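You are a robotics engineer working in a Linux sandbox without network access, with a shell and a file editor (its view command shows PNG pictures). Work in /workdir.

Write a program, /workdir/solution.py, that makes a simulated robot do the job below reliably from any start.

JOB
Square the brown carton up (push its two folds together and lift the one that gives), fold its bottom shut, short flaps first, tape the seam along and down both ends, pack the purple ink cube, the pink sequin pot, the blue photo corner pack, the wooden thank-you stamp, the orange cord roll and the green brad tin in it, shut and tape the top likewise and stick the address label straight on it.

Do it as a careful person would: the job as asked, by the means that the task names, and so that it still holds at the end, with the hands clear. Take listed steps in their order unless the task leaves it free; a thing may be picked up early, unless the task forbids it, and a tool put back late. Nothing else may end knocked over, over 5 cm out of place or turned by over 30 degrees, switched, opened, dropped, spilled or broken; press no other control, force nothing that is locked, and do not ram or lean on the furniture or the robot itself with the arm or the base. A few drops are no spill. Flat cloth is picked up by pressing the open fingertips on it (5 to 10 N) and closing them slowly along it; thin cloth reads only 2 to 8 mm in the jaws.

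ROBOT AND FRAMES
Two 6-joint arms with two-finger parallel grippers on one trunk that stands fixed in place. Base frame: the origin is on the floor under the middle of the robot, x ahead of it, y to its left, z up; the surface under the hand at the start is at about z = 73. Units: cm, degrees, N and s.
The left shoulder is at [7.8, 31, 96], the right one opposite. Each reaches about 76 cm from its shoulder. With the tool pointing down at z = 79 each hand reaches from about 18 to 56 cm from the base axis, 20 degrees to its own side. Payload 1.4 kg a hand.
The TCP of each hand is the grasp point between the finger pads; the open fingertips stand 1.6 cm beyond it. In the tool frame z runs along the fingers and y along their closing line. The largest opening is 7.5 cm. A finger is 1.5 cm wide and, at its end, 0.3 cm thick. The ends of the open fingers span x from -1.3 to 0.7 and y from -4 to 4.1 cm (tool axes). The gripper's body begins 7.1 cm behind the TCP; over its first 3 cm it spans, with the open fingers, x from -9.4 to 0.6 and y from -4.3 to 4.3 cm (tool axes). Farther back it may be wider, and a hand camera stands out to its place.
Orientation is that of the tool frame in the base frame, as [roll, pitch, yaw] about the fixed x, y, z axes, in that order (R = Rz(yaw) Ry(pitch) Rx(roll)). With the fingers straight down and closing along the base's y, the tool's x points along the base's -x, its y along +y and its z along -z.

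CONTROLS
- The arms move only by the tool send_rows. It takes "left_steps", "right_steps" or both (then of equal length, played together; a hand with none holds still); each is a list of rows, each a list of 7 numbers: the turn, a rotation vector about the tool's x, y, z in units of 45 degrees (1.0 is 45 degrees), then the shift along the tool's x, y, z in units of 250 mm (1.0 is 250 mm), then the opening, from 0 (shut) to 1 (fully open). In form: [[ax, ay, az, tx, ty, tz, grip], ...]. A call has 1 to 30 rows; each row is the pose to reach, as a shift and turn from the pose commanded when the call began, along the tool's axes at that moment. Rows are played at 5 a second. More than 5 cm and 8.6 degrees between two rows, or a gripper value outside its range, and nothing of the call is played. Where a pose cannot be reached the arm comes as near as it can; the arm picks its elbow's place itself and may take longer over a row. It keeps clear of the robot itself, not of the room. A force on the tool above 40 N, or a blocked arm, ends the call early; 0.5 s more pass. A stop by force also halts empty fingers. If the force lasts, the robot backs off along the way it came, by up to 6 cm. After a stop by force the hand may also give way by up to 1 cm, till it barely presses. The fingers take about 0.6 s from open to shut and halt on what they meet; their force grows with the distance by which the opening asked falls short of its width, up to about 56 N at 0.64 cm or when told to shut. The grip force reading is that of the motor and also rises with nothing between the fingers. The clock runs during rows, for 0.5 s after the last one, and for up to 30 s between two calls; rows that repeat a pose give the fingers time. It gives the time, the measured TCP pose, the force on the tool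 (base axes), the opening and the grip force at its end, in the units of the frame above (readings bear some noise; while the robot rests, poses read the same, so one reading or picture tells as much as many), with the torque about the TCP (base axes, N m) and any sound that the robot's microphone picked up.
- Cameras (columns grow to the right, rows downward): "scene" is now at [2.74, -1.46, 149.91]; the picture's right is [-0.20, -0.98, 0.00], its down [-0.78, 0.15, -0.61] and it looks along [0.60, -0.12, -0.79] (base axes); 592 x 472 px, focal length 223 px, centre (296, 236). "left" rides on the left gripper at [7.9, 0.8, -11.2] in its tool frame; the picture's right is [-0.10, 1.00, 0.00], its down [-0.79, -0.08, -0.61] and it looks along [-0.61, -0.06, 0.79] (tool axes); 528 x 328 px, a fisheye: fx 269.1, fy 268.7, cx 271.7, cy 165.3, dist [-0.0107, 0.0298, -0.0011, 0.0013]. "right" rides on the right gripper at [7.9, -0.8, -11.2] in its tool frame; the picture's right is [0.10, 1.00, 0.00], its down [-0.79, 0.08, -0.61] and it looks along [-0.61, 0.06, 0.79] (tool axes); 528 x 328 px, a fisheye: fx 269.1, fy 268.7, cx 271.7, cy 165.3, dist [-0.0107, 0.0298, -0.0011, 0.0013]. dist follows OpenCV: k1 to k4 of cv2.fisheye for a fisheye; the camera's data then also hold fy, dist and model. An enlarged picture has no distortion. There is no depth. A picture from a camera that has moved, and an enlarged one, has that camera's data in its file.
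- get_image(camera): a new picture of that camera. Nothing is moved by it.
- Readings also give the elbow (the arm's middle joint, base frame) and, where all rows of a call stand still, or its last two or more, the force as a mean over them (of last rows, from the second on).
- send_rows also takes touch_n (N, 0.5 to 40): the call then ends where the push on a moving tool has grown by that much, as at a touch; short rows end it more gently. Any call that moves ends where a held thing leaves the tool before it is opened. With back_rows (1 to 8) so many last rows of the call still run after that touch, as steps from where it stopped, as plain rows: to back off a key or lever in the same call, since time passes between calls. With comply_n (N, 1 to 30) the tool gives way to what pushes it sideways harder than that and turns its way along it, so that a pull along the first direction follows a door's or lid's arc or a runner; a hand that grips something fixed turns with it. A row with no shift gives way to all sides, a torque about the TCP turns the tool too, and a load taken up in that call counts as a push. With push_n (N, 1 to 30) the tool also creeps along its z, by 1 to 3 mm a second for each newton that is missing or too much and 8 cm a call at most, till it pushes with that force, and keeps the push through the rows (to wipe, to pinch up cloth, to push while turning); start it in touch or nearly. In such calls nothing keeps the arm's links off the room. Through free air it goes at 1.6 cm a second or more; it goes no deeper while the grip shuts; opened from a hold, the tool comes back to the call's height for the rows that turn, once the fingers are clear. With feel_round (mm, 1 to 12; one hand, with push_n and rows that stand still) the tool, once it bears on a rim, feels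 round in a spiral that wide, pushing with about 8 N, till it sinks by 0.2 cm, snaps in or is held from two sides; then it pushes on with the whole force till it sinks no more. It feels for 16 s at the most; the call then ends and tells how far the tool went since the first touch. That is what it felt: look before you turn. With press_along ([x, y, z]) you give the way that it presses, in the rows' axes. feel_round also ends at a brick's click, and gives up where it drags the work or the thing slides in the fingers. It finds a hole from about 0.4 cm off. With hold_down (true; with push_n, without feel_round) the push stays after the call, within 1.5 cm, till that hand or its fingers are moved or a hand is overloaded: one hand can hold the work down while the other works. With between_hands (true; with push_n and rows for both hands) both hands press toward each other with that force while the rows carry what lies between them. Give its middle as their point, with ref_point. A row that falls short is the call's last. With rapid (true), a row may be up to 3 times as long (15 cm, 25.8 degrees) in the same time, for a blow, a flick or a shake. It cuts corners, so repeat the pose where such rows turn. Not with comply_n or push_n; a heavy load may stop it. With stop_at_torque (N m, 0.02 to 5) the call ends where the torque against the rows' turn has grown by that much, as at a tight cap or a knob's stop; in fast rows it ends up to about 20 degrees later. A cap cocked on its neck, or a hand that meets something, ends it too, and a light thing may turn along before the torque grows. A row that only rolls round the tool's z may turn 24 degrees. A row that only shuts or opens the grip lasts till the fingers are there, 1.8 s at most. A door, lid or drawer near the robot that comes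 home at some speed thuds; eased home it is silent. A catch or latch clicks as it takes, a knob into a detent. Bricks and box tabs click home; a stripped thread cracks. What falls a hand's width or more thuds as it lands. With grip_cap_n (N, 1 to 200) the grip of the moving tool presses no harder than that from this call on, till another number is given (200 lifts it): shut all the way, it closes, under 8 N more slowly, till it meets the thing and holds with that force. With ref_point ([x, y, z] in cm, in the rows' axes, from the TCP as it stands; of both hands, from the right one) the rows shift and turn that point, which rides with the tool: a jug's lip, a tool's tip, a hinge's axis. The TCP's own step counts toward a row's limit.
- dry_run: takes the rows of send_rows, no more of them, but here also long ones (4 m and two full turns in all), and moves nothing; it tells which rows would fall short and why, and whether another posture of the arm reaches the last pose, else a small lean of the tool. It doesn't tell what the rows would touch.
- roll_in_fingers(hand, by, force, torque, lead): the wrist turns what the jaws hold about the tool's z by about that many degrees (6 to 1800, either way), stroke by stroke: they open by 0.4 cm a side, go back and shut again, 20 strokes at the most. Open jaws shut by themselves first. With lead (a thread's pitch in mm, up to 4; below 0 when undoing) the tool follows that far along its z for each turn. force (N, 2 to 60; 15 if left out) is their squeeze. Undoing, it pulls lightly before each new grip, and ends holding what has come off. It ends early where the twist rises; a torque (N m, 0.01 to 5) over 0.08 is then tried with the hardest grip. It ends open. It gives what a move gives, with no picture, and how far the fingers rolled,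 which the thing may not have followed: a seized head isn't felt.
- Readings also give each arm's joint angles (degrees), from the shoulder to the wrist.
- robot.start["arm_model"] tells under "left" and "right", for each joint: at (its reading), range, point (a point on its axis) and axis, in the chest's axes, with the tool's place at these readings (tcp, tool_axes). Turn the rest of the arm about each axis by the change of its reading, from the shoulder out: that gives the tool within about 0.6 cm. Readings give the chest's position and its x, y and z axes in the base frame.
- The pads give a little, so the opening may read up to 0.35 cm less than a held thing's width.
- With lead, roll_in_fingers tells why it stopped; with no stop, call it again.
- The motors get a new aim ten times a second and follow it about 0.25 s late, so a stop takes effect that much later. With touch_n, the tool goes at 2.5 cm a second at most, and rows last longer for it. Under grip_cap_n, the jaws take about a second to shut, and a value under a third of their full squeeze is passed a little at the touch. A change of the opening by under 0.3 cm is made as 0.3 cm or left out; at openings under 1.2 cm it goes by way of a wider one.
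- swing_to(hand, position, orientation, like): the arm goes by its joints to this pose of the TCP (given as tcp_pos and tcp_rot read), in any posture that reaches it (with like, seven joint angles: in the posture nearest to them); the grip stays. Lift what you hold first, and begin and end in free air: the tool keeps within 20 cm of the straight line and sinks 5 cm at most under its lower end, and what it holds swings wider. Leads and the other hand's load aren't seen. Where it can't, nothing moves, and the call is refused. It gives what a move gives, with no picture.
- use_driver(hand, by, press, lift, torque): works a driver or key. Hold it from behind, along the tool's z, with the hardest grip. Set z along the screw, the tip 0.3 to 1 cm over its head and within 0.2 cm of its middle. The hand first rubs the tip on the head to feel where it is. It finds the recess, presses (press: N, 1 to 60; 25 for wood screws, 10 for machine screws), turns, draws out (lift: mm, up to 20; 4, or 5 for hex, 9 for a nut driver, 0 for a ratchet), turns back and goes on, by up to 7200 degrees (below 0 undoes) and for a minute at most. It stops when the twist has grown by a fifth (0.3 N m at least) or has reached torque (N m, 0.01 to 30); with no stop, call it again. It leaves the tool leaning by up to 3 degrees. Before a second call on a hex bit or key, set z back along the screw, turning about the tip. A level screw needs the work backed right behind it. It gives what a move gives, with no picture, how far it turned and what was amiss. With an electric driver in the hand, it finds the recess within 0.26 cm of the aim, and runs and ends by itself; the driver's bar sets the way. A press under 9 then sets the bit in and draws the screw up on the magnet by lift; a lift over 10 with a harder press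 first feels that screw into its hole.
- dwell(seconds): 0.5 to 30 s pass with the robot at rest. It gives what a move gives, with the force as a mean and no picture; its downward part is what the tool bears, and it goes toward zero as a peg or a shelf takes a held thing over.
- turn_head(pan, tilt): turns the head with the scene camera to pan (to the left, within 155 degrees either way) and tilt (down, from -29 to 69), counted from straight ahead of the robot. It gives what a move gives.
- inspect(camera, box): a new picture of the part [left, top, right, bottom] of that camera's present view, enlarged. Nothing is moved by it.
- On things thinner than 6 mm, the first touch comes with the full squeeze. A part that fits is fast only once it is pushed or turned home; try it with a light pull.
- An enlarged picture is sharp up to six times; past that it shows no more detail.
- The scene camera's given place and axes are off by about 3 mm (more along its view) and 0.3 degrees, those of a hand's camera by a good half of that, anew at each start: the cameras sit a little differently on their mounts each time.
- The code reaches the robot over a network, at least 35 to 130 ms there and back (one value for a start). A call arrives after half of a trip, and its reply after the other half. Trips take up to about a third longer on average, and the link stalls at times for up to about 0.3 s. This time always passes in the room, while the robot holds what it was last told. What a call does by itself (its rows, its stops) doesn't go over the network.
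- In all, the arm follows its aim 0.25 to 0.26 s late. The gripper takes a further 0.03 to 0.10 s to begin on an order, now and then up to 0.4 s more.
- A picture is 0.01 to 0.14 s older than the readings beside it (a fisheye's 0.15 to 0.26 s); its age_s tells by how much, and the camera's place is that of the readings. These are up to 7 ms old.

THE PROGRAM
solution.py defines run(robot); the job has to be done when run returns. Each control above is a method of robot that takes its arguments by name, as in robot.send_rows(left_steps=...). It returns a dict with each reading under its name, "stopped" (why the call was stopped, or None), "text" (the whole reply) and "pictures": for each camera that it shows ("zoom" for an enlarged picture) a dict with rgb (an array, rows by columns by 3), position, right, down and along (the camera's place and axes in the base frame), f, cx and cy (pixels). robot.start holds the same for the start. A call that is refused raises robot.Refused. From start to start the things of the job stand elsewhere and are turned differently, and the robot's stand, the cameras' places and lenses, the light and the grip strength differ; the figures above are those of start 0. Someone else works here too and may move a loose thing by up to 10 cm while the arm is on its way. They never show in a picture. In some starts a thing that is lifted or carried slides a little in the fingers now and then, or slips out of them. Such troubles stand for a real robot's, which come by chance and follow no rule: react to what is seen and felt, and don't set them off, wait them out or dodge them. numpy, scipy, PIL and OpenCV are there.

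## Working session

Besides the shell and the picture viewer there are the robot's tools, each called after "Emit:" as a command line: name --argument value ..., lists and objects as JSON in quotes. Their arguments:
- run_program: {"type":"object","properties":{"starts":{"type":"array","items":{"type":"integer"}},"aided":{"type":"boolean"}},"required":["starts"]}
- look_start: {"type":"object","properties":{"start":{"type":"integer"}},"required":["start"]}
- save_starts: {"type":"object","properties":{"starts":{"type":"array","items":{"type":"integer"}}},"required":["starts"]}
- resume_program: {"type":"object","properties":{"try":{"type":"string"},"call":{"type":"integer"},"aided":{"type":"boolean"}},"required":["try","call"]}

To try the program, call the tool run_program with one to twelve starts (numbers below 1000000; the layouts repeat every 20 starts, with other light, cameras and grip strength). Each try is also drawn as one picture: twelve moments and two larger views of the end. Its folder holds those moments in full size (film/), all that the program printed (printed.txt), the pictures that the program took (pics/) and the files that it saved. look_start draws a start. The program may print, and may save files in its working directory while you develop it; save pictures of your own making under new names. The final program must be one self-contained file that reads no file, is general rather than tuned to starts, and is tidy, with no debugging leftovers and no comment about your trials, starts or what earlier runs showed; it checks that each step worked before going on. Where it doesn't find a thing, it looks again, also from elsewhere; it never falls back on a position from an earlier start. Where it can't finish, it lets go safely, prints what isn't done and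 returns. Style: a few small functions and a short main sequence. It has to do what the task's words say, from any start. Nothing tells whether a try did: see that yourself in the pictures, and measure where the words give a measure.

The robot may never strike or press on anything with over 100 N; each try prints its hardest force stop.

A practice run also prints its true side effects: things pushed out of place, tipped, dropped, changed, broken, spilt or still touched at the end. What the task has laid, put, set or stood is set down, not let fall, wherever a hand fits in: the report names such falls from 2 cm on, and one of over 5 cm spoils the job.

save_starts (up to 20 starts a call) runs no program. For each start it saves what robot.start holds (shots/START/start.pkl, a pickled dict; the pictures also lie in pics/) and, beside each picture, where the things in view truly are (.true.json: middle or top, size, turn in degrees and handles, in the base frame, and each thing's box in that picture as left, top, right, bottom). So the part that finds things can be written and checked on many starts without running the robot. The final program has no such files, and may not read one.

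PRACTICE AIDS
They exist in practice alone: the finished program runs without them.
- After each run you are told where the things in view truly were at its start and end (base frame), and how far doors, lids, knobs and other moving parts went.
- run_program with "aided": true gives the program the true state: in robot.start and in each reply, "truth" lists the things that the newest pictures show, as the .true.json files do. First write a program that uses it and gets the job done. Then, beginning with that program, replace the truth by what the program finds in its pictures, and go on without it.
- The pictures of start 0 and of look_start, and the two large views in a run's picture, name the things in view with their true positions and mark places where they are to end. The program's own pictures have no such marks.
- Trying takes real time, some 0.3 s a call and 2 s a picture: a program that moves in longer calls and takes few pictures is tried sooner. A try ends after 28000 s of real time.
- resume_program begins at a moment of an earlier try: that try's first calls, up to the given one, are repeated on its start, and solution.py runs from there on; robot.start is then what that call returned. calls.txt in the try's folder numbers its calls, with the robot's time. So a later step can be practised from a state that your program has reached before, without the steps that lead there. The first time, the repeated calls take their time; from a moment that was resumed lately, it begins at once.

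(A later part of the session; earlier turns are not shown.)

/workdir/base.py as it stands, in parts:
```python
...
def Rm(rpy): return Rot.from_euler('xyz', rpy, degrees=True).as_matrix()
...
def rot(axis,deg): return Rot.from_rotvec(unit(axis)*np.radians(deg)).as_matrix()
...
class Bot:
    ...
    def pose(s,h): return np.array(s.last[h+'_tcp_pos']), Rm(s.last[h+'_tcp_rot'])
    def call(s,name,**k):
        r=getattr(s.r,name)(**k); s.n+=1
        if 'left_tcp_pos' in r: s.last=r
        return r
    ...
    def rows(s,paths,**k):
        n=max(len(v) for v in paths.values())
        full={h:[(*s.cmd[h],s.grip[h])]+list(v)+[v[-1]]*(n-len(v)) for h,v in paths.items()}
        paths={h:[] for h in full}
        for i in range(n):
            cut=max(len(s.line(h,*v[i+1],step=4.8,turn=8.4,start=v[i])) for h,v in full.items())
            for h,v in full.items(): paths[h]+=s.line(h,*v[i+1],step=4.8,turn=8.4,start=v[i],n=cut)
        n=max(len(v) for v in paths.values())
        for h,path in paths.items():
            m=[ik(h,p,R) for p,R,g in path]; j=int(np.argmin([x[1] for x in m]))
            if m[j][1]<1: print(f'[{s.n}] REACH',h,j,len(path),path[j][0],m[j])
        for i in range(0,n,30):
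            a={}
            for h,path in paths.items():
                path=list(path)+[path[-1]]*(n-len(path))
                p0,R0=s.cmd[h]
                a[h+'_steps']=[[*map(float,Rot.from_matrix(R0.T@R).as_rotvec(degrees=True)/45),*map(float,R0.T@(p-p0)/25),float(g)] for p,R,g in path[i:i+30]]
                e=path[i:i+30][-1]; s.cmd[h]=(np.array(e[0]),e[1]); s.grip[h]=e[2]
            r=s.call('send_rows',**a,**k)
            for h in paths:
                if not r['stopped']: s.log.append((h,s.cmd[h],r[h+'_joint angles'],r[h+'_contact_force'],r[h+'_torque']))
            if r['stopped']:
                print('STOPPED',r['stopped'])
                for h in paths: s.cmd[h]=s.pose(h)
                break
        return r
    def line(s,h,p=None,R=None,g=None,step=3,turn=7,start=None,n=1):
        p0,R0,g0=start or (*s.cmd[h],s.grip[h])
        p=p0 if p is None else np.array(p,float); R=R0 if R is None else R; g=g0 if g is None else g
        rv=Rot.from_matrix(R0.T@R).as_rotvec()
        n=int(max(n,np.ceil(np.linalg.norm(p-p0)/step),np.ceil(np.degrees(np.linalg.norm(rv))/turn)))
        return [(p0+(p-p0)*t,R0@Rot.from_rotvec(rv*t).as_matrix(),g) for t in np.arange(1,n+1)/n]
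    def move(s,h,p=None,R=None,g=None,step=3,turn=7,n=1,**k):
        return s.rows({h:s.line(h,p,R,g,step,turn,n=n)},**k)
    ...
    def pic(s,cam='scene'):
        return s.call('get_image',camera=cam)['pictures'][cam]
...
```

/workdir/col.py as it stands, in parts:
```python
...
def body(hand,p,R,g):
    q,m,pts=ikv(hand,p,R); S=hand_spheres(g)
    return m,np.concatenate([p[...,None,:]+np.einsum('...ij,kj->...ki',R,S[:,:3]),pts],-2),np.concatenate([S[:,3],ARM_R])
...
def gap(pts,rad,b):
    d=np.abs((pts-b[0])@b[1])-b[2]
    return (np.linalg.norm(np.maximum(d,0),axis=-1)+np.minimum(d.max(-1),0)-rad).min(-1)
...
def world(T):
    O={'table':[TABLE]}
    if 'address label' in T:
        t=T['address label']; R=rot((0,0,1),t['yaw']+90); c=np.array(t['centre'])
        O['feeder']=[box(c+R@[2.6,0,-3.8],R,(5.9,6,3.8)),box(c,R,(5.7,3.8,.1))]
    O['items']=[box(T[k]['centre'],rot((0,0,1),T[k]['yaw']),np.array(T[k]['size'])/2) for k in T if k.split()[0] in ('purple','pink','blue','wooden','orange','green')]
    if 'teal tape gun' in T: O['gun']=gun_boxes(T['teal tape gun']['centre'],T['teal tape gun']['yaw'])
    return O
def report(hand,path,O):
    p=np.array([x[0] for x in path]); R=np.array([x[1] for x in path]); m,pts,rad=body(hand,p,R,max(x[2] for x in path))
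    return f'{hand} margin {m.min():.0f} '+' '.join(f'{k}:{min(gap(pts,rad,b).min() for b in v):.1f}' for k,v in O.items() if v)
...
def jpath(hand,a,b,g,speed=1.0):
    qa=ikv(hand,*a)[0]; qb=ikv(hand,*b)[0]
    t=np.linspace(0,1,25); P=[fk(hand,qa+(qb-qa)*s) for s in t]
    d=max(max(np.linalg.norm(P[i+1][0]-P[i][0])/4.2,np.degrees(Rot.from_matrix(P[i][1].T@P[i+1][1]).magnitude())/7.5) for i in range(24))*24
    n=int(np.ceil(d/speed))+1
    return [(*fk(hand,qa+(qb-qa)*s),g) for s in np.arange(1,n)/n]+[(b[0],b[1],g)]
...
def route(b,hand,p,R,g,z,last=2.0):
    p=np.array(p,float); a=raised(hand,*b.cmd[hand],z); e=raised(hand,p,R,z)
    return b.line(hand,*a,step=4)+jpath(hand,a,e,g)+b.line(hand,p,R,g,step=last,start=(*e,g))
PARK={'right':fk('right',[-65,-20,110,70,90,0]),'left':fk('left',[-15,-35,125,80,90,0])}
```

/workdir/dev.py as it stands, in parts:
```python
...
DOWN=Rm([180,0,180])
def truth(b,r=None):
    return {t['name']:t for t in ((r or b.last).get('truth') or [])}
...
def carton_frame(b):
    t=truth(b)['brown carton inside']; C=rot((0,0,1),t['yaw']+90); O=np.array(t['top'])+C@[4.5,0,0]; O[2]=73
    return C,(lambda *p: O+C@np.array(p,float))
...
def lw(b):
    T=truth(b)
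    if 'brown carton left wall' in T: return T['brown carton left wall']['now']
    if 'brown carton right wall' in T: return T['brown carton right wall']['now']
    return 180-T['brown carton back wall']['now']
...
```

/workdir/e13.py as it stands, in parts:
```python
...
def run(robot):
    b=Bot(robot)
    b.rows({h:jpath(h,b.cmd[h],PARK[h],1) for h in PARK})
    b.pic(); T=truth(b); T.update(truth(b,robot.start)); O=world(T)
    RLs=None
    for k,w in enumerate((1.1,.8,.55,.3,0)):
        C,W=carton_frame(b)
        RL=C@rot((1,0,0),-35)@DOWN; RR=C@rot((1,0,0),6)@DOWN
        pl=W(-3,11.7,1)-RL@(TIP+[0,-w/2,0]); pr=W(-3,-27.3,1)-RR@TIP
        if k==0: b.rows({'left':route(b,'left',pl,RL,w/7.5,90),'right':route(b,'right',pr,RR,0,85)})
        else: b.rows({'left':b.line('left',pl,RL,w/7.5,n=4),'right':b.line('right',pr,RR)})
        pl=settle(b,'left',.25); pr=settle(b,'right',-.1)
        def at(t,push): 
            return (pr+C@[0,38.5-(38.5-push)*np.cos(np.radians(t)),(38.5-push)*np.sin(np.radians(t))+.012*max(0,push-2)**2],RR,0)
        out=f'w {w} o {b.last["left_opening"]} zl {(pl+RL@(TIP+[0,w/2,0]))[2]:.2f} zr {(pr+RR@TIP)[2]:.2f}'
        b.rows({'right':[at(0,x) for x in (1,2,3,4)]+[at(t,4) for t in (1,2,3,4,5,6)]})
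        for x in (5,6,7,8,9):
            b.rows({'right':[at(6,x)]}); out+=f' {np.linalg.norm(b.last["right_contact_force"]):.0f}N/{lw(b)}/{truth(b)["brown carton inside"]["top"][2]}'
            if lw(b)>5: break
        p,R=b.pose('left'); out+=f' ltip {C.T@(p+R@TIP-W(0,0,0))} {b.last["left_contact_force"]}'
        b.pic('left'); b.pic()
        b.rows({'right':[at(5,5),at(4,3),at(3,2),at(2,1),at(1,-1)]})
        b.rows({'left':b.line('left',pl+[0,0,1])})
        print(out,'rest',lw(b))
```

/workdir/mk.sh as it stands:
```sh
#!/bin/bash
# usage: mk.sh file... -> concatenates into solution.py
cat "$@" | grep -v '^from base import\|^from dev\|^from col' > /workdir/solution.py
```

View /workdir/pics/m.png

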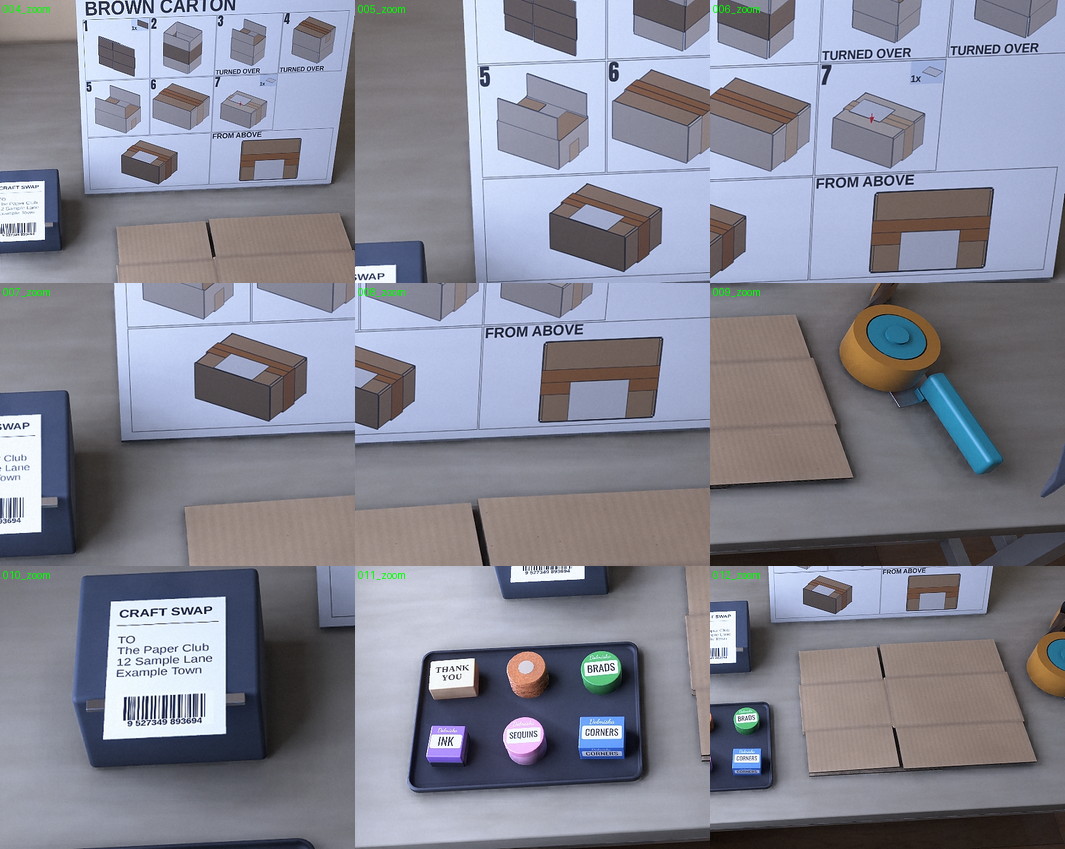

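```bash
cd /workdir
cat > e14.py <<'E'
from dev import *
from col import *
CORNER=np.array([.5,0,1.6])
def settle(b,h,press=.15):
    for i in range(8):
        p=b.cmd[h][0]; b.move(h,p-[0,0,.4])
        if b.last[h+'_contact_force'][2]>3.5 and b.pose(h)[0][2]>p[2]-.2: break
    p=b.cmd[h][0].copy(); p[2]=b.pose(h)[0][2]-press; b.move(h,p); return p
def lean(C,side,pitch): return C@rot((1,0,0),side)@rot((0,1,0),-pitch)@DOWN
def run(robot):
    b=Bot(robot)
    b.rows({h:jpath(h,b.cmd[h],PARK[h],1) for h in PARK})
    b.pic(); T=truth(b); T.update(truth(b,robot.start)); O=world(T)
    for k,(ln,push) in enumerate(((-8,3),(-8,4.5),(0,4.5),(-15,4),(-15,6))):
        C,W=carton_frame(b)
        RL=lean(C,-35,25); RR=lean(C,ln,20)
        pl=W(-1,11.7,1)-RL@CORNER; pr=W(-1,-27.3,1)-RR@CORNER
        if k==0:
            print(report('left',[(pl,RL,0)],O),report('right',[(pr,RR,0)],O))
            b.rows({'left':route(b,'left',pl,RL,0,90),'right':route(b,'right',pr,RR,0,85)})
        else: b.rows({'left':b.line('left',pl,RL,0,n=4),'right':b.line('right',pr,RR)})
        pl=settle(b,'left',.25); pr=settle(b,'right',-.15)
        def at(dy,dz): return (pr+C@[0,dy,dz],RR,0)
        out=f'lean {ln} push {push} zl {(pl+RL@CORNER)[2]:.2f} zr {(pr+RR@CORNER)[2]:.2f}'
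        b.rows({'right':[at(x,0) for x in np.linspace(0,push,6)[1:]]})
        for z in (0,1,2,3,4,5,6,7):
            b.rows({'right':[at(push+z*z/30,z)]}); out+=f' {np.linalg.norm(b.last["right_contact_force"]):.0f}N/{lw(b)}/{truth(b)["brown carton inside"]["top"][2]}'
            if lw(b)>8: break
        p,R=b.pose('left'); out+=f' ltip {C.T@(p+R@CORNER-W(0,0,0))} {b.last["left_contact_force"]}'
        if k<2: b.pic('left'); b.pic()
        b.rows({'right':[at(push*x/z+x*x/30,x) for x in np.arange(z,-.1,-.5)]+[at(-1,0)]})
        b.rows({'left':b.line('left',pl+[0,0,1])})
        print(out,'rest',lw(b))
E
./mk.sh base.py dev.py col.py e14.py
```

```text
(no output)
```

Emit:
run_program --starts '[1]' --aided true

```text
start 1: the program ran to its end; ended at 102 s after 101 calls; force stops 0; side effects: swap label is still touched; picture: runs/025_start1/film.png
truly, at the start (base frame, cm): brown carton middle [41.7, -12.7, 73.2], turned -106.0 degrees; purple ink cube middle [35.2, 30.9, 74.6], turned -102.0 degrees; brown carton inside top [37.4, -11.5, 80.8], turned -106.0 degrees; pink sequin pot middle [34.1, 23.4, 74.8], turned -97.0 degrees; blue photo corner pack middle [33.0, 15.9, 74.7], turned -101.0 degrees; wooden thank-you stamp middle [42.7, 29.8, 74.7], turned -96.0 degrees; orange cord roll middle [41.6, 22.3, 74.9], turned -100.0 degrees; green brad tin middle [40.5, 14.8, 74.5], turned -95.0 degrees; address label middle [55.6, 11.2, 80.5], turned -80.0 degrees; brown carton left bottom flap middle [34.5, -7.0, 73.8], turned to 0.0 degrees (shut 90.0, open 0.0); brown carton front bottom flap middle [33.2, -10.2, 73.2], turned to 0.0 degrees (shut 90.0, open 0.0); brown carton left wall middle [42.7, -9.3, 73.8], turned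 to 2.0 degrees (shut 90.0, open 0.0); brown carton back bottom flap middle [29.0, -24.6, 74.1], turned to 0.0 degrees (shut 90.0, open 0.0); supplies tray middle [37.9, 22.8, 73.5], turned -98.0 degrees; brown carton back wall middle [37.5, -27.1, 74.1], turned to 178.0 degrees (shut 90.0, open 0.0); brown carton left top flap middle [50.8, -11.7, 73.8], turned to 0.0 degrees (shut 90.0, open 0.0)
truly, at the end (base frame, cm): brown carton middle [45.4, -3.5, 73.2], turned -109.0 degrees; purple ink cube middle [35.2, 31.0, 74.6], turned -102.0 degrees; brown carton inside top [41.2, -2.0, 80.9], turned -109.0 degrees; pink sequin pot middle [34.1, 23.4, 74.8], turned -97.0 degrees; blue photo corner pack middle [33.0, 15.9, 74.7], turned -101.0 degrees; wooden thank-you stamp middle [42.7, 29.9, 74.7], turned -96.0 degrees; orange cord roll middle [41.7, 22.4, 74.9], turned -100.0 degrees; green brad tin middle [40.6, 14.8, 74.5], turned -95.0 degrees; address label middle [55.7, 11.2, 80.5], turned -80.0 degrees; brown carton left wall middle [46.6, -0.2, 73.8], turned to 2.0 degrees (shut 90.0, open 0.0); brown carton left bottom flap middle [38.5, 2.6, 73.8], turned to 0.1 degrees (shut 90.0, open 0.0); brown carton right wall middle [39.3, -21.0, 73.4], turned to 2.0 degrees (shut 90.0, open 0.0); brown carton front bottom flap middle [37.0, -0.6, 73.2], turned to -0.0 degrees (shut 90.0, open 0.0); label feeder middle [58.3, 11.6, 76.7], turned -80.0 degrees; brown carton left top flap middle [54.6, -3.0, 73.8], turned to 0.2 degrees (shut 90.0, open 0.0); brown carton right bottom flap middle [31.3, -18.2, 73.4], turned to 0.1 degrees (shut 90.0, open 0.0)
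truly, parts that move: brown carton left bottom flap turns from 90 (shut) to 0 (open) degrees: 0 at the start, 0 to 0.1 on the way, 0.1 at the end; brown carton front bottom flap turns from 90 (shut) to 0 (open) degrees: 0 at the start, 0 to 0.1 on the way, -0 at the end; brown carton left wall turns from 90 (shut) to 0 (open) degrees: 2 at the start, 2 to 2 on the way, 2 at the end; brown carton back bottom flap turns from 90 (shut) to 0 (open) degrees: 0 at the start, 0 to 0.2 on the way, 0.2 at the end; brown carton back wall turns from 90 (shut) to 0 (open) degrees: 178 at the start, 178 to 178 on the way, 178 at the end; brown carton left top flap turns from 90 (shut) to 0 (open) degrees: 0 at the start, 0 to 0.2 on the way, 0.2 at the end; window handle turns from 0 (shut) to 90 (open) degrees: 0 at the start, 0 to 0 on the way, 0 at the end; brown carton back top flap turns from 90 (shut) to 0 (open) degrees: 0 at the start, 0 to 0.2 on the way, 0.2 at the end
left margin 63 table:2.6 feeder:-0.2 items:5.7 gun:43.9 right margin 34 table:3.4 feeder:41.6 items:46.5 gun:9.4
lean -8 push 3 zl 73.59 zr 72.81 4N/2.0/80.9 5N/2.0/81.1 4N/2.0/81.4 4N/2.0/81.7 5N/2.0/81.9 4N/2.0/82.3 5N/2.0/82.6 6N/2.0/82.8 ltip [-1.12 11.89  0.7 ] [-6.7, 3.6, 8.8] rest 2.0
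lean -8 push 4.5 zl 73.76 zr 72.80 8N/2.0/80.9 8N/2.0/81.2 7N/2.0/81.4 7N/2.0/81.7 9N/2.0/82.0 8N/2.0/82.3 8N/2.0/82.6 9N/2.0/82.8 ltip [-0.92 11.73  1.09] [-4.1, 3.4, 11.1] rest 2.0
lean 0 push 4.5 zl 74.09 zr 72.79 5N/2.0/80.9 2N/2.0/80.8 1N/2.0/80.8 1N/2.0/80.8 1N/2.0/80.8 2N/2.0/80.8 1N/2.0/80.8 1N/2.0/80.8 ltip [-1.3  11.21  1.51] [-6.0, 0.6, 8.0] rest 2.0
lean -15 push 4 zl 75.01 zr 72.76 1N/2.0/80.9 1N/2.0/80.8 2N/2.0/80.8 1N/2.0/80.8 1N/2.0/80.8 0N/2.0/80.8 1N/2.0/80.8 2N/2.0/80.8 ltip [-1.29 10.21  2.67] [-3.1, -4.9, 4.1] rest 2.0
lean -15 push 6 zl 75.97 zr 72.78 9N/2.0/80.9 9N/2.0/81.1 9N/2.0/81.5 8N/2.0/81.7 10N/2.0/82.0 9N/2.0/82.3 11N/2.0/82.6 11N/2.0/82.8 ltip [-2.   10.    3.77] [-5.5, -3.1, 5.1] rest 2.0
```

```bash
cd /workdir; cat > g6.py <<'E'
from col import *
import json, itertools
DOWN=Rm([180,0,180]); CORNER=np.array([.5,0,1.6])
for s in range(20):
    T={t['name']:t for t in json.load(open(f'shots/{s}/pics/000_scene.true.json'))['things']}
    if 'brown carton inside' not in T or 'address label' not in T: print(s,'missing',list(T)[:3]); continue
    O=world(T); t=T['brown carton inside']; C=rot((0,0,1),t['yaw']+90); o=np.array(t['top'])+C@[4.5,0,0]; o[2]=73
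    res=[]
    for x,pitch,ln in itertools.product((-3.5,-2,0),(10,20,30,40,50),(25,35)):
        R=C@rot((1,0,0),-ln)@rot((0,1,0),-pitch)@DOWN; p=o+C@[x,11.5,0]-R@CORNER
        m,pts,rad=body('left',p,R,0)
        res.append((x,pitch,ln,round(m),*[round(min(gap(pts,rad,b) for b in O[k]),1) for k in ('table','feeder','items')]))
    print(s,o.round(0),t['yaw'],T['address label']['centre'],[r for r in res if r[0]==-3.5 and r[2]==35 and r[1] in (30,40)],[r for r in res if r[0]==-2 and r[2]==25 and r[1] in (40,)])
E
python3 g6.py | sed 's/np.float64//g; s/[()]//g'
```

```text
0 [ 56. -20.  73.] -85.0 [68.8, 4.6, 80.5] [-3.5, 30, 35, 59, 1.6, 7.4, 2.5, -3.5, 40, 35, 60, 1.4, 9.2, 2.5] [-2, 40, 25, 58, 1.7, 8.5, 3.7]
1 [ 42. -13.  73.] -106.0 [55.6, 11.2, 80.5] [-3.5, 30, 35, 58, 1.6, 1.8, 4.7, -3.5, 40, 35, 48, 1.4, 3.6, 4.7] [-2, 40, 25, 55, 1.7, 3.5, 6.1]
2 [ 54. -15.  73.] -98.0 [69.0, 6.4, 80.5] [-3.5, 30, 35, 60, 1.6, 4.4, 1.0, -3.5, 40, 35, 63, 1.4, 6.3, 1.0] [-2, 40, 25, 61, 1.7, 5.4, 2.1]
3 [ 40. -26.  73.] -75.0 [56.6, 9.0, 80.5] [-3.5, 30, 35, 40, 1.6, 18.6, 5.6, -3.5, 40, 35, 38, 1.4, 20.5, 6.3] [-2, 40, 25, 40, 1.7, 19.7, 8.0]
4 [ 49. -13.  73.] -90.0 [61.4, 14.3, 80.5] [-3.5, 30, 35, 62, 1.6, 6.4, 1.0, -3.5, 40, 35, 50, 1.4, 8.0, 0.3] [-2, 40, 25, 63, 1.7, 7.7, 1.7]
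5 [ 51. -17.  73.] -88.0 [55.5, 11.8, 80.5] [-3.5, 30, 35, 67, 1.6, 1.6, 2.2, -3.5, 40, 35, 56, 1.4, 2.7, 2.2] [-2, 40, 25, 67, 1.7, 3.6, 3.5]
6 [ 35. -14.  73.] -78.0 [49.2, 12.6, 80.5] [-3.5, 30, 35, 34, 1.6, 11.3, 3.1, -3.5, 40, 35, 33, 1.4, 13.1, 3.5] [-2, 40, 25, 42, 1.7, 12.1, 4.9]
7 [ 49. -19.  73.] -110.0 [57.9, 13.2, 80.5] [-3.5, 30, 35, 57, 1.6, 4.7, 4.7, -3.5, 40, 35, 61, 1.4, 3.9, 4.2] [-2, 40, 25, 60, 1.7, 6.1, 5.8]
8 [ 50. -12.  73.] -90.0 [61.4, 14.0, 80.5] [-3.5, 30, 35, 64, 1.6, 4.1, 1.3, -3.5, 40, 35, 51, 1.4, 6.0, 0.0] [-2, 40, 25, 64, 1.7, 5.4, 1.9]
9 [ 55. -14.  73.] -112.0 [59.2, 7.5, 80.5] [-3.5, 30, 35, 37, 1.6, -2.5, 1.8, -3.5, 40, 35, 55, 1.4, -2.6, -0.2] [-2, 40, 25, 53, 1.7, -1.4, 0.3]
10 [ 50. -16.  73.] -90.0 [61.4, 9.0, 80.5] [-3.5, 30, 35, 67, 1.6, 4.1, 1.3, -3.5, 40, 35, 56, 1.4, 6.0, 0.0] [-2, 40, 25, 67, 1.7, 5.4, 1.9]
11 [ 39. -24.  73.] -88.0 [54.5, 6.6, 80.5] [-3.5, 30, 35, 55, 1.6, 11.3, 9.8, -3.5, 40, 35, 53, 1.4, 13.1, 9.5] [-2, 40, 25, 57, 1.7, 12.7, 11.5]
12 [ 46. -16.  73.] -95.0 [54.1, 12.8, 80.5] [-3.5, 30, 35, 64, 1.6, 2.2, 13.3, -3.5, 40, 35, 51, 1.4, 3.6, 12.7] [-2, 40, 25, 65, 1.7, 4.1, 15.3]
13 [ 50. -12.  73.] -90.0 [61.4, 14.0, 80.5] [-3.5, 30, 35, 64, 1.6, 4.1, 8.0, -3.5, 40, 35, 51, 1.4, 6.0, 8.2] [-2, 40, 25, 64, 1.7, 5.4, 10.0]
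14 [ 40. -20.  73.] -81.0 [53.7, 5.9, 80.5] [-3.5, 30, 35, 51, 1.6, 10.3, 3.2, -3.5, 40, 35, 48, 1.4, 12.2, 3.0] [-2, 40, 25, 52, 1.7, 11.1, 4.5]
15 [ 45. -16.  73.] -60.0 [64.4, 13.7, 80.5] [-3.5, 30, 35, 32, 1.6, 22.8, 10.6, -3.5, 40, 35, 28, 1.4, 24.8, 12.4] [-2, 40, 25, 30, 1.7, 23.3, 12.5]
16 [ 33. -10.  73.] -84.0 [49.1, 19.0, 80.5] [-3.5, 30, 35, 22, 1.6, 12.4, 0.7, -3.5, 40, 35, 19, 1.4, 14.2, 0.6] [-2, 40, 25, 27, 1.7, 13.4, 1.9]
17 [ 35. -25.  73.] -107.0 [46.5, 9.2, 80.5] [-3.5, 30, 35, 66, 1.6, 7.5, 5.0, -3.5, 40, 35, 52, 1.4, 7.2, 4.1] [-2, 40, 25, 66, 1.7, 9.0, 6.0]
18 [ 36. -12.  73.] -90.0 [46.4, 14.0, 80.5] [-3.5, 30, 35, 31, 1.6, 4.1, 5.6, -3.5, 40, 35, 26, 1.4, 6.0, 5.7] [-2, 40, 25, 34, 1.7, 5.4, 7.3]
19 [ 54. -14.  73.] -104.0 [69.3, 8.6, 80.5] [-3.5, 30, 35, 58, 1.6, 2.8, 0.5, -3.5, 40, 35, 62, 1.4, 4.7, -0.1] [-2, 40, 25, 61, 1.7, 4.2, 1.0]
```

```bash
cd /workdir; cat > e14.py <<'E'
from dev import *
from col import *
CORNER=np.array([.5,0,1.6])
def settle(b,h,press=.15):
    for i in range(8):
        p=b.cmd[h][0]; b.move(h,p-[0,0,.4])
        if b.last[h+'_contact_force'][2]>3.5 and b.pose(h)[0][2]>p[2]-.2: break
    return b.pose(h)[0][2]
def height(b,h,z):
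    for i in range(3):
        e=z-b.pose(h)[0][2]
        if abs(e)<.06: break
        b.move(h,b.cmd[h][0]+[0,0,e if i else z+.1-b.cmd[h][0][2]])
    return b.cmd[h][0].copy()
def lean(C,side,pitch): return C@rot((1,0,0),side)@rot((0,1,0),-pitch)@DOWN
def run(robot):
    b=Bot(robot)
    b.rows({h:jpath(h,b.cmd[h],PARK[h],1) for h in PARK})
    b.pic(); T=truth(b); T.update(truth(b,robot.start)); O=world(T)
    for k,(hl,hr,ln,w) in enumerate(((0,.85,20,4),(.3,.85,20,4),(.3,.2,0,0),(0,.2,0,0),(0,1.0,20,4),(0,.7,20,4))):
        C,W=carton_frame(b)
        RL=lean(C,-35,30); RR=lean(C,ln,20); tr=CORNER+[0,-w/2,0]
        pl=W(-2,12,1)-RL@CORNER; pr=W(-2,-27,1)-RR@tr
        if k==0:
            print(report('left',[(pl,RL,0)],O),report('right',[(pr,RR,0)],O))
            b.rows({'left':route(b,'left',pl,RL,0,90),'right':route(b,'right',pr,RR,w/7.5,85)})
        else: b.rows({'left':b.line('left',pl,RL,0,n=4),'right':b.line('right',pr,RR,w/7.5,n=4)})
        zl=settle(b,'left'); zr=settle(b,'right'); pl=height(b,'left',zl+hl-(.0 if hl else .05)); pr=height(b,'right',zr+hr)
        def at(dy,dz): return (pr+C@[0,dy,dz],RR,w/7.5)
        out=f'{hl,hr,ln,w} zl {zl+(RL@CORNER)[2]:.2f} zr {zr+(RR@tr)[2]:.2f} {b.pose("left")[0][2]-zl:.2f} {b.pose("right")[0][2]-zr:.2f}'
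        b.rows({'right':[at(x,0) for x in np.linspace(0,3.5,7)[1:]]})
        path=[(3.5,0),(3.6,1),(3.7,2),(3.8,3),(4,4),(5,4),(6,4),(7,4),(8,4),(9,4)]
        for i,(y,z) in enumerate(path):
            b.rows({'right':[at(y,z)]}); out+=f' {np.linalg.norm(b.last["right_contact_force"]):.0f}N/{lw(b):.0f}/{truth(b)["brown carton inside"]["top"][2]}'
            if lw(b)>6: break
        p,R=b.pose('left'); out+=f' ltip {C.T@(p+R@CORNER-W(0,0,0))} {b.last["left_contact_force"]}'
        b.rows({'right':[at(*x) for x in path[:i][::-1]]+[at(-1,0)]})
        b.rows({'left':b.line('left',pl+[0,0,1])})
        print(out,'rest',lw(b))
E
./mk.sh base.py dev.py col.py e14.py
```

```text
(no output)
```

Emit:
run_program --starts '[11]' --aided true

```text
start 11: the program ran to its end; ended at 130 s after 133 calls; force stops 0; side effects: none; picture: runs/026_start11/film.png
truly, at the start (base frame, cm): brown carton middle [38.7, -24.3, 73.2], turned -88.0 degrees; purple ink cube middle [30.6, 23.1, 74.6], turned -89.0 degrees; brown carton inside top [34.2, -24.5, 80.8], turned -88.0 degrees; pink sequin pot middle [31.2, 15.5, 74.8], turned -84.0 degrees; blue photo corner pack middle [31.8, 8.0, 74.7], turned -88.0 degrees; wooden thank-you stamp middle [38.1, 23.7, 74.7], turned -83.0 degrees; orange cord roll middle [38.8, 16.2, 74.9], turned -87.0 degrees; green brad tin middle [39.4, 8.6, 74.5], turned -82.0 degrees; address label middle [54.5, 6.6, 80.5], turned -91.0 degrees; brown carton left bottom flap middle [30.1, -21.1, 73.8], turned to 0.0 degrees (shut 90.0, open 0.0); supplies tray middle [35.0, 15.8, 73.5], turned -85.0 degrees; brown carton left wall middle [38.6, -20.8, 73.8], turned to 2.0 degrees (shut 90.0, open 0.0); brown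 carton front bottom flap middle [29.8, -24.7, 73.2], turned to 0.1 degrees (shut 90.0, open 0.0); brown carton left top flap middle [47.1, -20.5, 73.8], turned to 0.0 degrees (shut 90.0, open 0.0); brown carton front top flap middle [47.6, -24.0, 73.2], turned to 0.1 degrees (shut 90.0, open 0.0); brown carton back bottom flap middle [30.4, -39.6, 74.1], turned to 0.0 degrees (shut 90.0, open 0.0)
truly, at the end (base frame, cm): brown carton middle [41.4, -15.4, 73.2], turned -91.0 degrees; purple ink cube middle [30.6, 23.1, 74.6], turned -89.0 degrees; brown carton inside top [36.9, -15.4, 80.8], turned -91.0 degrees; pink sequin pot middle [31.2, 15.5, 74.8], turned -84.0 degrees; blue photo corner pack middle [31.8, 8.0, 74.7], turned -88.0 degrees; wooden thank-you stamp middle [38.1, 23.7, 74.7], turned -83.0 degrees; orange cord roll middle [38.8, 16.2, 74.9], turned -87.0 degrees; green brad tin middle [39.4, 8.6, 74.5], turned -82.0 degrees; address label middle [54.5, 6.6, 80.5], turned -91.0 degrees; brown carton left wall middle [41.4, -11.9, 74.0], turned to 3.1 degrees (shut 90.0, open 0.0); brown carton right wall middle [41.2, -33.9, 73.6], turned to 3.1 degrees (shut 90.0, open 0.0); brown carton left bottom flap middle [32.9, -11.8, 74.0], turned to 0.1 degrees (shut 90.0, open 0.0); brown carton right bottom flap middle [32.7, -33.8, 73.6], turned to -0.0 degrees (shut 90.0, open 0.0); brown carton back wall middle [41.3, -30.4, 74.4], turned to 176.9 degrees (shut 90.0, open 0.0); brown carton front bottom flap middle [32.5, -15.3, 73.2], turned to 0.1 degrees (shut 90.0, open 0.0); brown carton left top flap middle [49.9, -12.0, 74.0], turned to 0.1 degrees (shut 90.0, open 0.0)
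truly, parts that move: brown carton left bottom flap turns from 90 (shut) to 0 (open) degrees: 0 at the start, 0 to 0.1 on the way, 0.1 at the end; brown carton left wall turns from 90 (shut) to 0 (open) degrees: 2 at the start, 2 to 14 on the way, 3.1 at the end; brown carton front bottom flap turns from 90 (shut) to 0 (open) degrees: 0.1 at the start, 0.1 to 0.1 on the way, 0.1 at the end; brown carton left top flap turns from 90 (shut) to 0 (open) degrees: 0 at the start, 0 to 0.1 on the way, 0.1 at the end; brown carton front top flap turns from 90 (shut) to 0 (open) degrees: 0.1 at the start, 0.1 to 0.1 on the way, 0.1 at the end; brown carton back bottom flap turns from 90 (shut) to 0 (open) degrees: 0 at the start, 0 to 0.1 on the way, 0.1 at the end; window handle turns from 0 (shut) to 90 (open) degrees: 0 at the start, 0 to 0 on the way, 0 at the end; brown carton back wall turns from 90 (shut) to 0 (open) degrees: 178 at the start, 166 to 178 on the way, 176.9 at the end
left margin 57 table:2.6 feeder:9.8 items:9.9 gun:42.6 right margin 52 table:3.8 feeder:50.5 items:47.8 gun:1.7
(0, 0.85, 20, 4) zl 73.25 zr 73.42 0.01 0.86 5N/2/80.9 5N/2/81.2 4N/2/81.4 6N/2/81.7 4N/2/82.0 8N/2/82.0 10N/2/82.1 11N/2/82.1 11N/9/81.6 ltip [-2.08 11.82  0.27] [-4.4, 8.1, 10.3] rest 2.0
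(0.3, 0.85, 20, 4) zl 73.22 zr 73.24 0.35 0.83 5N/2/80.8 3N/2/81.1 4N/2/81.4 3N/2/81.7 4N/2/82.0 7N/2/82.0 10N/2/82.0 11N/2/82.0 13N/2/82.1 15N/2/82.1 ltip [-1.96 12.26  0.46] [-2.6, 5.7, 6.6] rest 2.0
(0.3, 0.2, 0, 0) zl 73.18 zr 73.13 0.34 0.20 5N/2/80.9 5N/2/81.2 4N/2/81.5 5N/2/81.8 5N/2/82.0 7N/2/82.1 10N/2/82.2 12N/2/82.2 16N/2/82.3 18N/2/82.4 ltip [-1.73 12.39  0.37] [-2.3, 8.3, 9.3] rest 2.0
(0, 0.2, 0, 0) zl 73.10 zr 73.12 0.05 0.21 6N/2/80.9 5N/2/81.2 7N/2/81.5 6N/2/81.8 5N/2/82.0 9N/2/82.1 10N/2/82.2 13N/2/82.2 16N/2/82.2 20N/2/82.3 ltip [-0.66 12.66  0.17] [-2.7, 12.3, 13.7] rest 2.0
(0, 1.0, 20, 4) zl 73.08 zr 73.24 0.03 1.05 5N/2/80.9 4N/2/81.2 4N/2/81.5 3N/2/81.8 5N/2/82.0 9N/2/82.1 10N/2/82.1 11N/2/82.1 12N/14/81.2 ltip [-1.87 12.1   0.13] [-2.9, 7.6, 10.7] rest 3.0
(0, 0.7, 20, 4) zl 73.10 zr 73.24 0.01 0.70 4N/2/80.9 3N/5/80.9 4N/5/81.2 3N/5/81.5 4N/5/81.8 8N/8/81.6 ltip [-1.91 12.04  0.1 ] [-2.2, 3.8, 5.3] rest 3.1
```

```bash
cd /workdir
cat > e15.py <<'E'
from dev import *
from col import *
import time
CORNER=np.array([.5,0,1.6])
def settle(b,h,press=.15):
    for i in range(8):
        p=b.cmd[h][0]; b.move(h,p-[0,0,.4])
        if b.last[h+'_contact_force'][2]>3.5 and b.pose(h)[0][2]>p[2]-.2: break
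    return b.pose(h)[0][2]
def height(b,h,z):
    for i in range(3):
        e=z-b.pose(h)[0][2]
        if abs(e)<.06: break
        b.move(h,b.cmd[h][0]+[0,0,e if i else z+.1-b.cmd[h][0][2]])
    return b.cmd[h][0].copy()
def lean(C,side,pitch): return C@rot((1,0,0),side)@rot((0,1,0),-pitch)@DOWN
def run(robot):
    b=Bot(robot)
    b.rows({h:jpath(h,b.cmd[h],PARK[h],1) for h in PARK})
    b.pic(); T=truth(b); T.update(truth(b,robot.start)); O=world(T)
    C,W=carton_frame(b); w=7.5
    RL=lean(C,-35,30); RR=lean(C,20,20); tr=CORNER+[0,-w/2,0]
    pl=W(-2,11.8,1)-RL@CORNER; pr=W(-2,-27,1)-RR@tr
    b.rows({'left':route(b,'left',pl,RL,0,90),'right':route(b,'right',pr,RR,1,85)})
    zl=settle(b,'left'); zr=settle(b,'right'); pl=height(b,'left',zl-.05); pr=height(b,'right',zr+.72)
    def at(dy,dz): return (pr+C@[0,dy,dz],RR,1)
    def arc(a):
        d=np.interp(a,[0,30,70,110],[3.5,3.2,1.6,1.6]); dz=np.interp(a,[20,70],[.5,1.2]); a=np.radians(a)
        return at(15-15*np.cos(a)+d,15*np.sin(a)-dz)
    def rep(tag):
        p,R=b.pose('right'); print(tag,lw(b),truth(b)["brown carton inside"]["top"],C.T@(p+R@tr-W(0,0,0)),b.last['right_contact_force'],b.last['left_contact_force'])
    b.rows({'right':[at(x,0) for x in np.linspace(0,3.5,5)[1:]]}); rep(0)
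    for y,z in [(4.5,2),(5.5,3.5),(6.5,5),(7.3,6.5)]: b.rows({'right':[at(y,z)]}); rep((y,z))
    for a in range(40,106,8): b.rows({'right':[arc(a)]}); rep(a)
    for hold in (0,1,2,4):
        t0=time.time()
        for i in range(hold): b.call('dwell',seconds=30)
        m=lw(b); b.rows({'right':[arc(a) for a in range(104,39,-8)]+[(arc(40)[0]+C@[0,-3,0],RR,1)]}); r=lw(b); b.call('dwell',seconds=10)
        print('hold',hold*30,'at',m,'rest',r,lw(b),'real',time.time()-t0)
        b.rows({'right':[arc(a) for a in range(40,106,8)]})
E
./mk.sh base.py dev.py col.py e15.py
```

```text
(no output)
```

Emit:
run_program --starts '[11]' --aided true

```text
start 11: the program ran to its end; ended at 302 s after 43 calls; force stops 0; side effects: swap carton right is still touched; swap carton left bottom is still touched; picture: runs/027_start11/film.png
truly, at the start (base frame, cm): brown carton middle [38.7, -24.3, 73.2], turned -88.0 degrees; purple ink cube middle [30.6, 23.1, 74.6], turned -89.0 degrees; brown carton inside top [34.2, -24.5, 80.8], turned -88.0 degrees; pink sequin pot middle [31.2, 15.5, 74.8], turned -84.0 degrees; blue photo corner pack middle [31.8, 8.0, 74.7], turned -88.0 degrees; wooden thank-you stamp middle [38.1, 23.7, 74.7], turned -83.0 degrees; orange cord roll middle [38.8, 16.2, 74.9], turned -87.0 degrees; green brad tin middle [39.4, 8.6, 74.5], turned -82.0 degrees; address label middle [54.5, 6.6, 80.5], turned -91.0 degrees; brown carton left bottom flap middle [30.1, -21.1, 73.8], turned to 0.0 degrees (shut 90.0, open 0.0); supplies tray middle [35.0, 15.8, 73.5], turned -85.0 degrees; brown carton left wall middle [38.6, -20.8, 73.8], turned to 2.0 degrees (shut 90.0, open 0.0); brown carton front bottom flap middle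 [29.8, -24.7, 73.2], turned to 0.1 degrees (shut 90.0, open 0.0); brown carton left top flap middle [47.1, -20.5, 73.8], turned to 0.0 degrees (shut 90.0, open 0.0); brown carton front top flap middle [47.6, -24.0, 73.2], turned to 0.1 degrees (shut 90.0, open 0.0); brown carton back bottom flap middle [30.4, -39.6, 74.1], turned to 0.0 degrees (shut 90.0, open 0.0)
truly, at the end (base frame, cm): brown carton middle [38.7, -24.1, 73.4], turned -89.0 degrees; purple ink cube middle [30.6, 23.1, 74.6], turned -89.0 degrees; brown carton inside top [34.2, -24.3, 81.1], turned -89.0 degrees; pink sequin pot middle [31.2, 15.5, 74.8], turned -84.0 degrees; blue photo corner pack middle [31.8, 8.0, 74.7], turned -88.0 degrees; wooden thank-you stamp middle [38.1, 23.7, 74.7], turned -83.0 degrees; orange cord roll middle [38.8, 16.2, 74.9], turned -87.0 degrees; green brad tin middle [39.4, 8.6, 74.5], turned -82.0 degrees; address label middle [54.5, 6.6, 80.5], turned -91.0 degrees; brown carton left wall middle [38.4, -11.1, 81.0], turned to 104.6 degrees (shut 90.0, open 0.0); brown carton back wall middle [38.6, -20.5, 88.3], turned to 75.4 degrees (shut 90.0, open 0.0); brown carton left bottom flap middle [29.9, -11.4, 81.0], turned to 1.4 degrees (shut 90.0, open 0.0); brown carton right wall middle [38.9, -33.5, 80.7], turned to 104.6 degrees (shut 90.0, open 0.0); brown carton back bottom flap middle [29.8, -20.7, 88.3], turned to 0.1 degrees (shut 90.0, open 0.0); brown carton right bottom flap middle [30.4, -33.7, 80.7], turned to -0.0 degrees (shut 90.0, open 0.0); brown carton left top flap middle [46.9, -10.9, 80.9], turned to 0.0 degrees (shut 90.0, open 0.0)
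truly, parts that move: brown carton left bottom flap turns from 90 (shut) to 0 (open) degrees: 0 at the start, 0 to 5.3 on the way, 1.4 at the end; brown carton left wall turns from 90 (shut) to 0 (open) degrees: 2 at the start, 2 to 108.6 on the way, 104.6 at the end; brown carton front bottom flap turns from 90 (shut) to 0 (open) degrees: 0.1 at the start, 0 to 0.1 on the way, 0 at the end; brown carton left top flap turns from 90 (shut) to 0 (open) degrees: 0 at the start, 0 to 0 on the way, 0 at the end; brown carton front top flap turns from 90 (shut) to 0 (open) degrees: 0.1 at the start, 0.1 to 0.1 on the way, 0.1 at the end; brown carton back bottom flap turns from 90 (shut) to 0 (open) degrees: 0 at the start, 0 to 0.1 on the way, 0.1 at the end; window handle turns from 0 (shut) to 90 (open) degrees: 0 at the start, 0 to 0 on the way, 0 at the end; brown carton back wall turns from 90 (shut) to 0 (open) degrees: 178 at the start, 71.4 to 178 on the way, 75.4 at the end
0 2.0 [34.3, -23.4, 80.9] [ -1.42 -25.09   1.08] [0.7, -5.8, -0.1] [-4.2, 5.5, 8.5]
(4.5, 2) 2.0 [34.4, -23.0, 81.4] [ -0.99 -24.91   3.06] [0.4, -6.5, -1.8] [-4.2, 6.8, 9.1]
(5.5, 3.5) 2.0 [34.5, -22.7, 81.9] [ -0.7  -24.63   4.66] [1.7, -8.2, -0.3] [-3.9, 6.7, 11.2]
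(6.5, 5) 2.0 [34.6, -22.3, 82.3] [ -0.35 -24.31   6.31] [2.3, -10.6, 0.7] [-4.5, 8.3, 11.5]
(7.3, 6.5) 2.0 [34.8, -21.7, 82.7] [ -0.19 -23.83   7.79] [0.9, -9.9, 0.8] [-3.7, 7.9, 8.9]
40 2.0 [34.5, -21.2, 83.2] [ -1.13 -23.57   9.85] [-0.1, -5.4, 0.5] [-4.0, 5.8, 8.2]
48 2.0 [34.6, -20.7, 83.6] [ -0.59 -22.98  11.47] [0.7, -8.4, 0.7] [-4.2, 7.4, 9.0]
56 6.4 [34.7, -20.6, 83.7] [ -0.33 -22.35  12.76] [0.8, -9.8, 2.0] [-3.9, 7.6, 9.8]
64 45.9 [34.6, -22.8, 81.6] [ -1.08 -19.42  13.41] [1.7, -4.3, -0.1] [-3.2, 4.9, 8.7]
72 64.6 [34.3, -23.4, 80.9] [ -1.64 -16.38  14.12] [0.7, -2.5, 1.1] [-3.7, 6.2, 8.5]
80 73.0 [34.3, -23.4, 80.9] [ -1.6  -14.33  14.83] [0.6, -4.4, 6.3] [-3.4, 5.3, 8.1]
88 80.7 [34.3, -23.5, 80.9] [ -1.55 -12.35  15.24] [-1.5, -4.1, 12.5] [-2.4, 4.9, 7.2]
96 90.8 [34.3, -23.5, 81.0] [-1.51 -9.8  15.43] [-1.4, -2.2, 18.5] [-3.4, 4.5, 6.5]
104 103.6 [34.4, -24.0, 81.0] [-1.24 -7.03 15.16] [-1.5, -2.1, 17.2] [-2.7, 6.1, 6.4]
hold 0 at 103.6 rest 39.7 39.7 real 19.959790468215942
hold 30 at 108.6 rest 50.0 49.9 real 63.70908451080322
hold 60 at 104.3 rest 49.8 49.8 real 98.12503123283386
hold 120 at 104.7 rest 49.9 49.9 real 170.17185878753662
```

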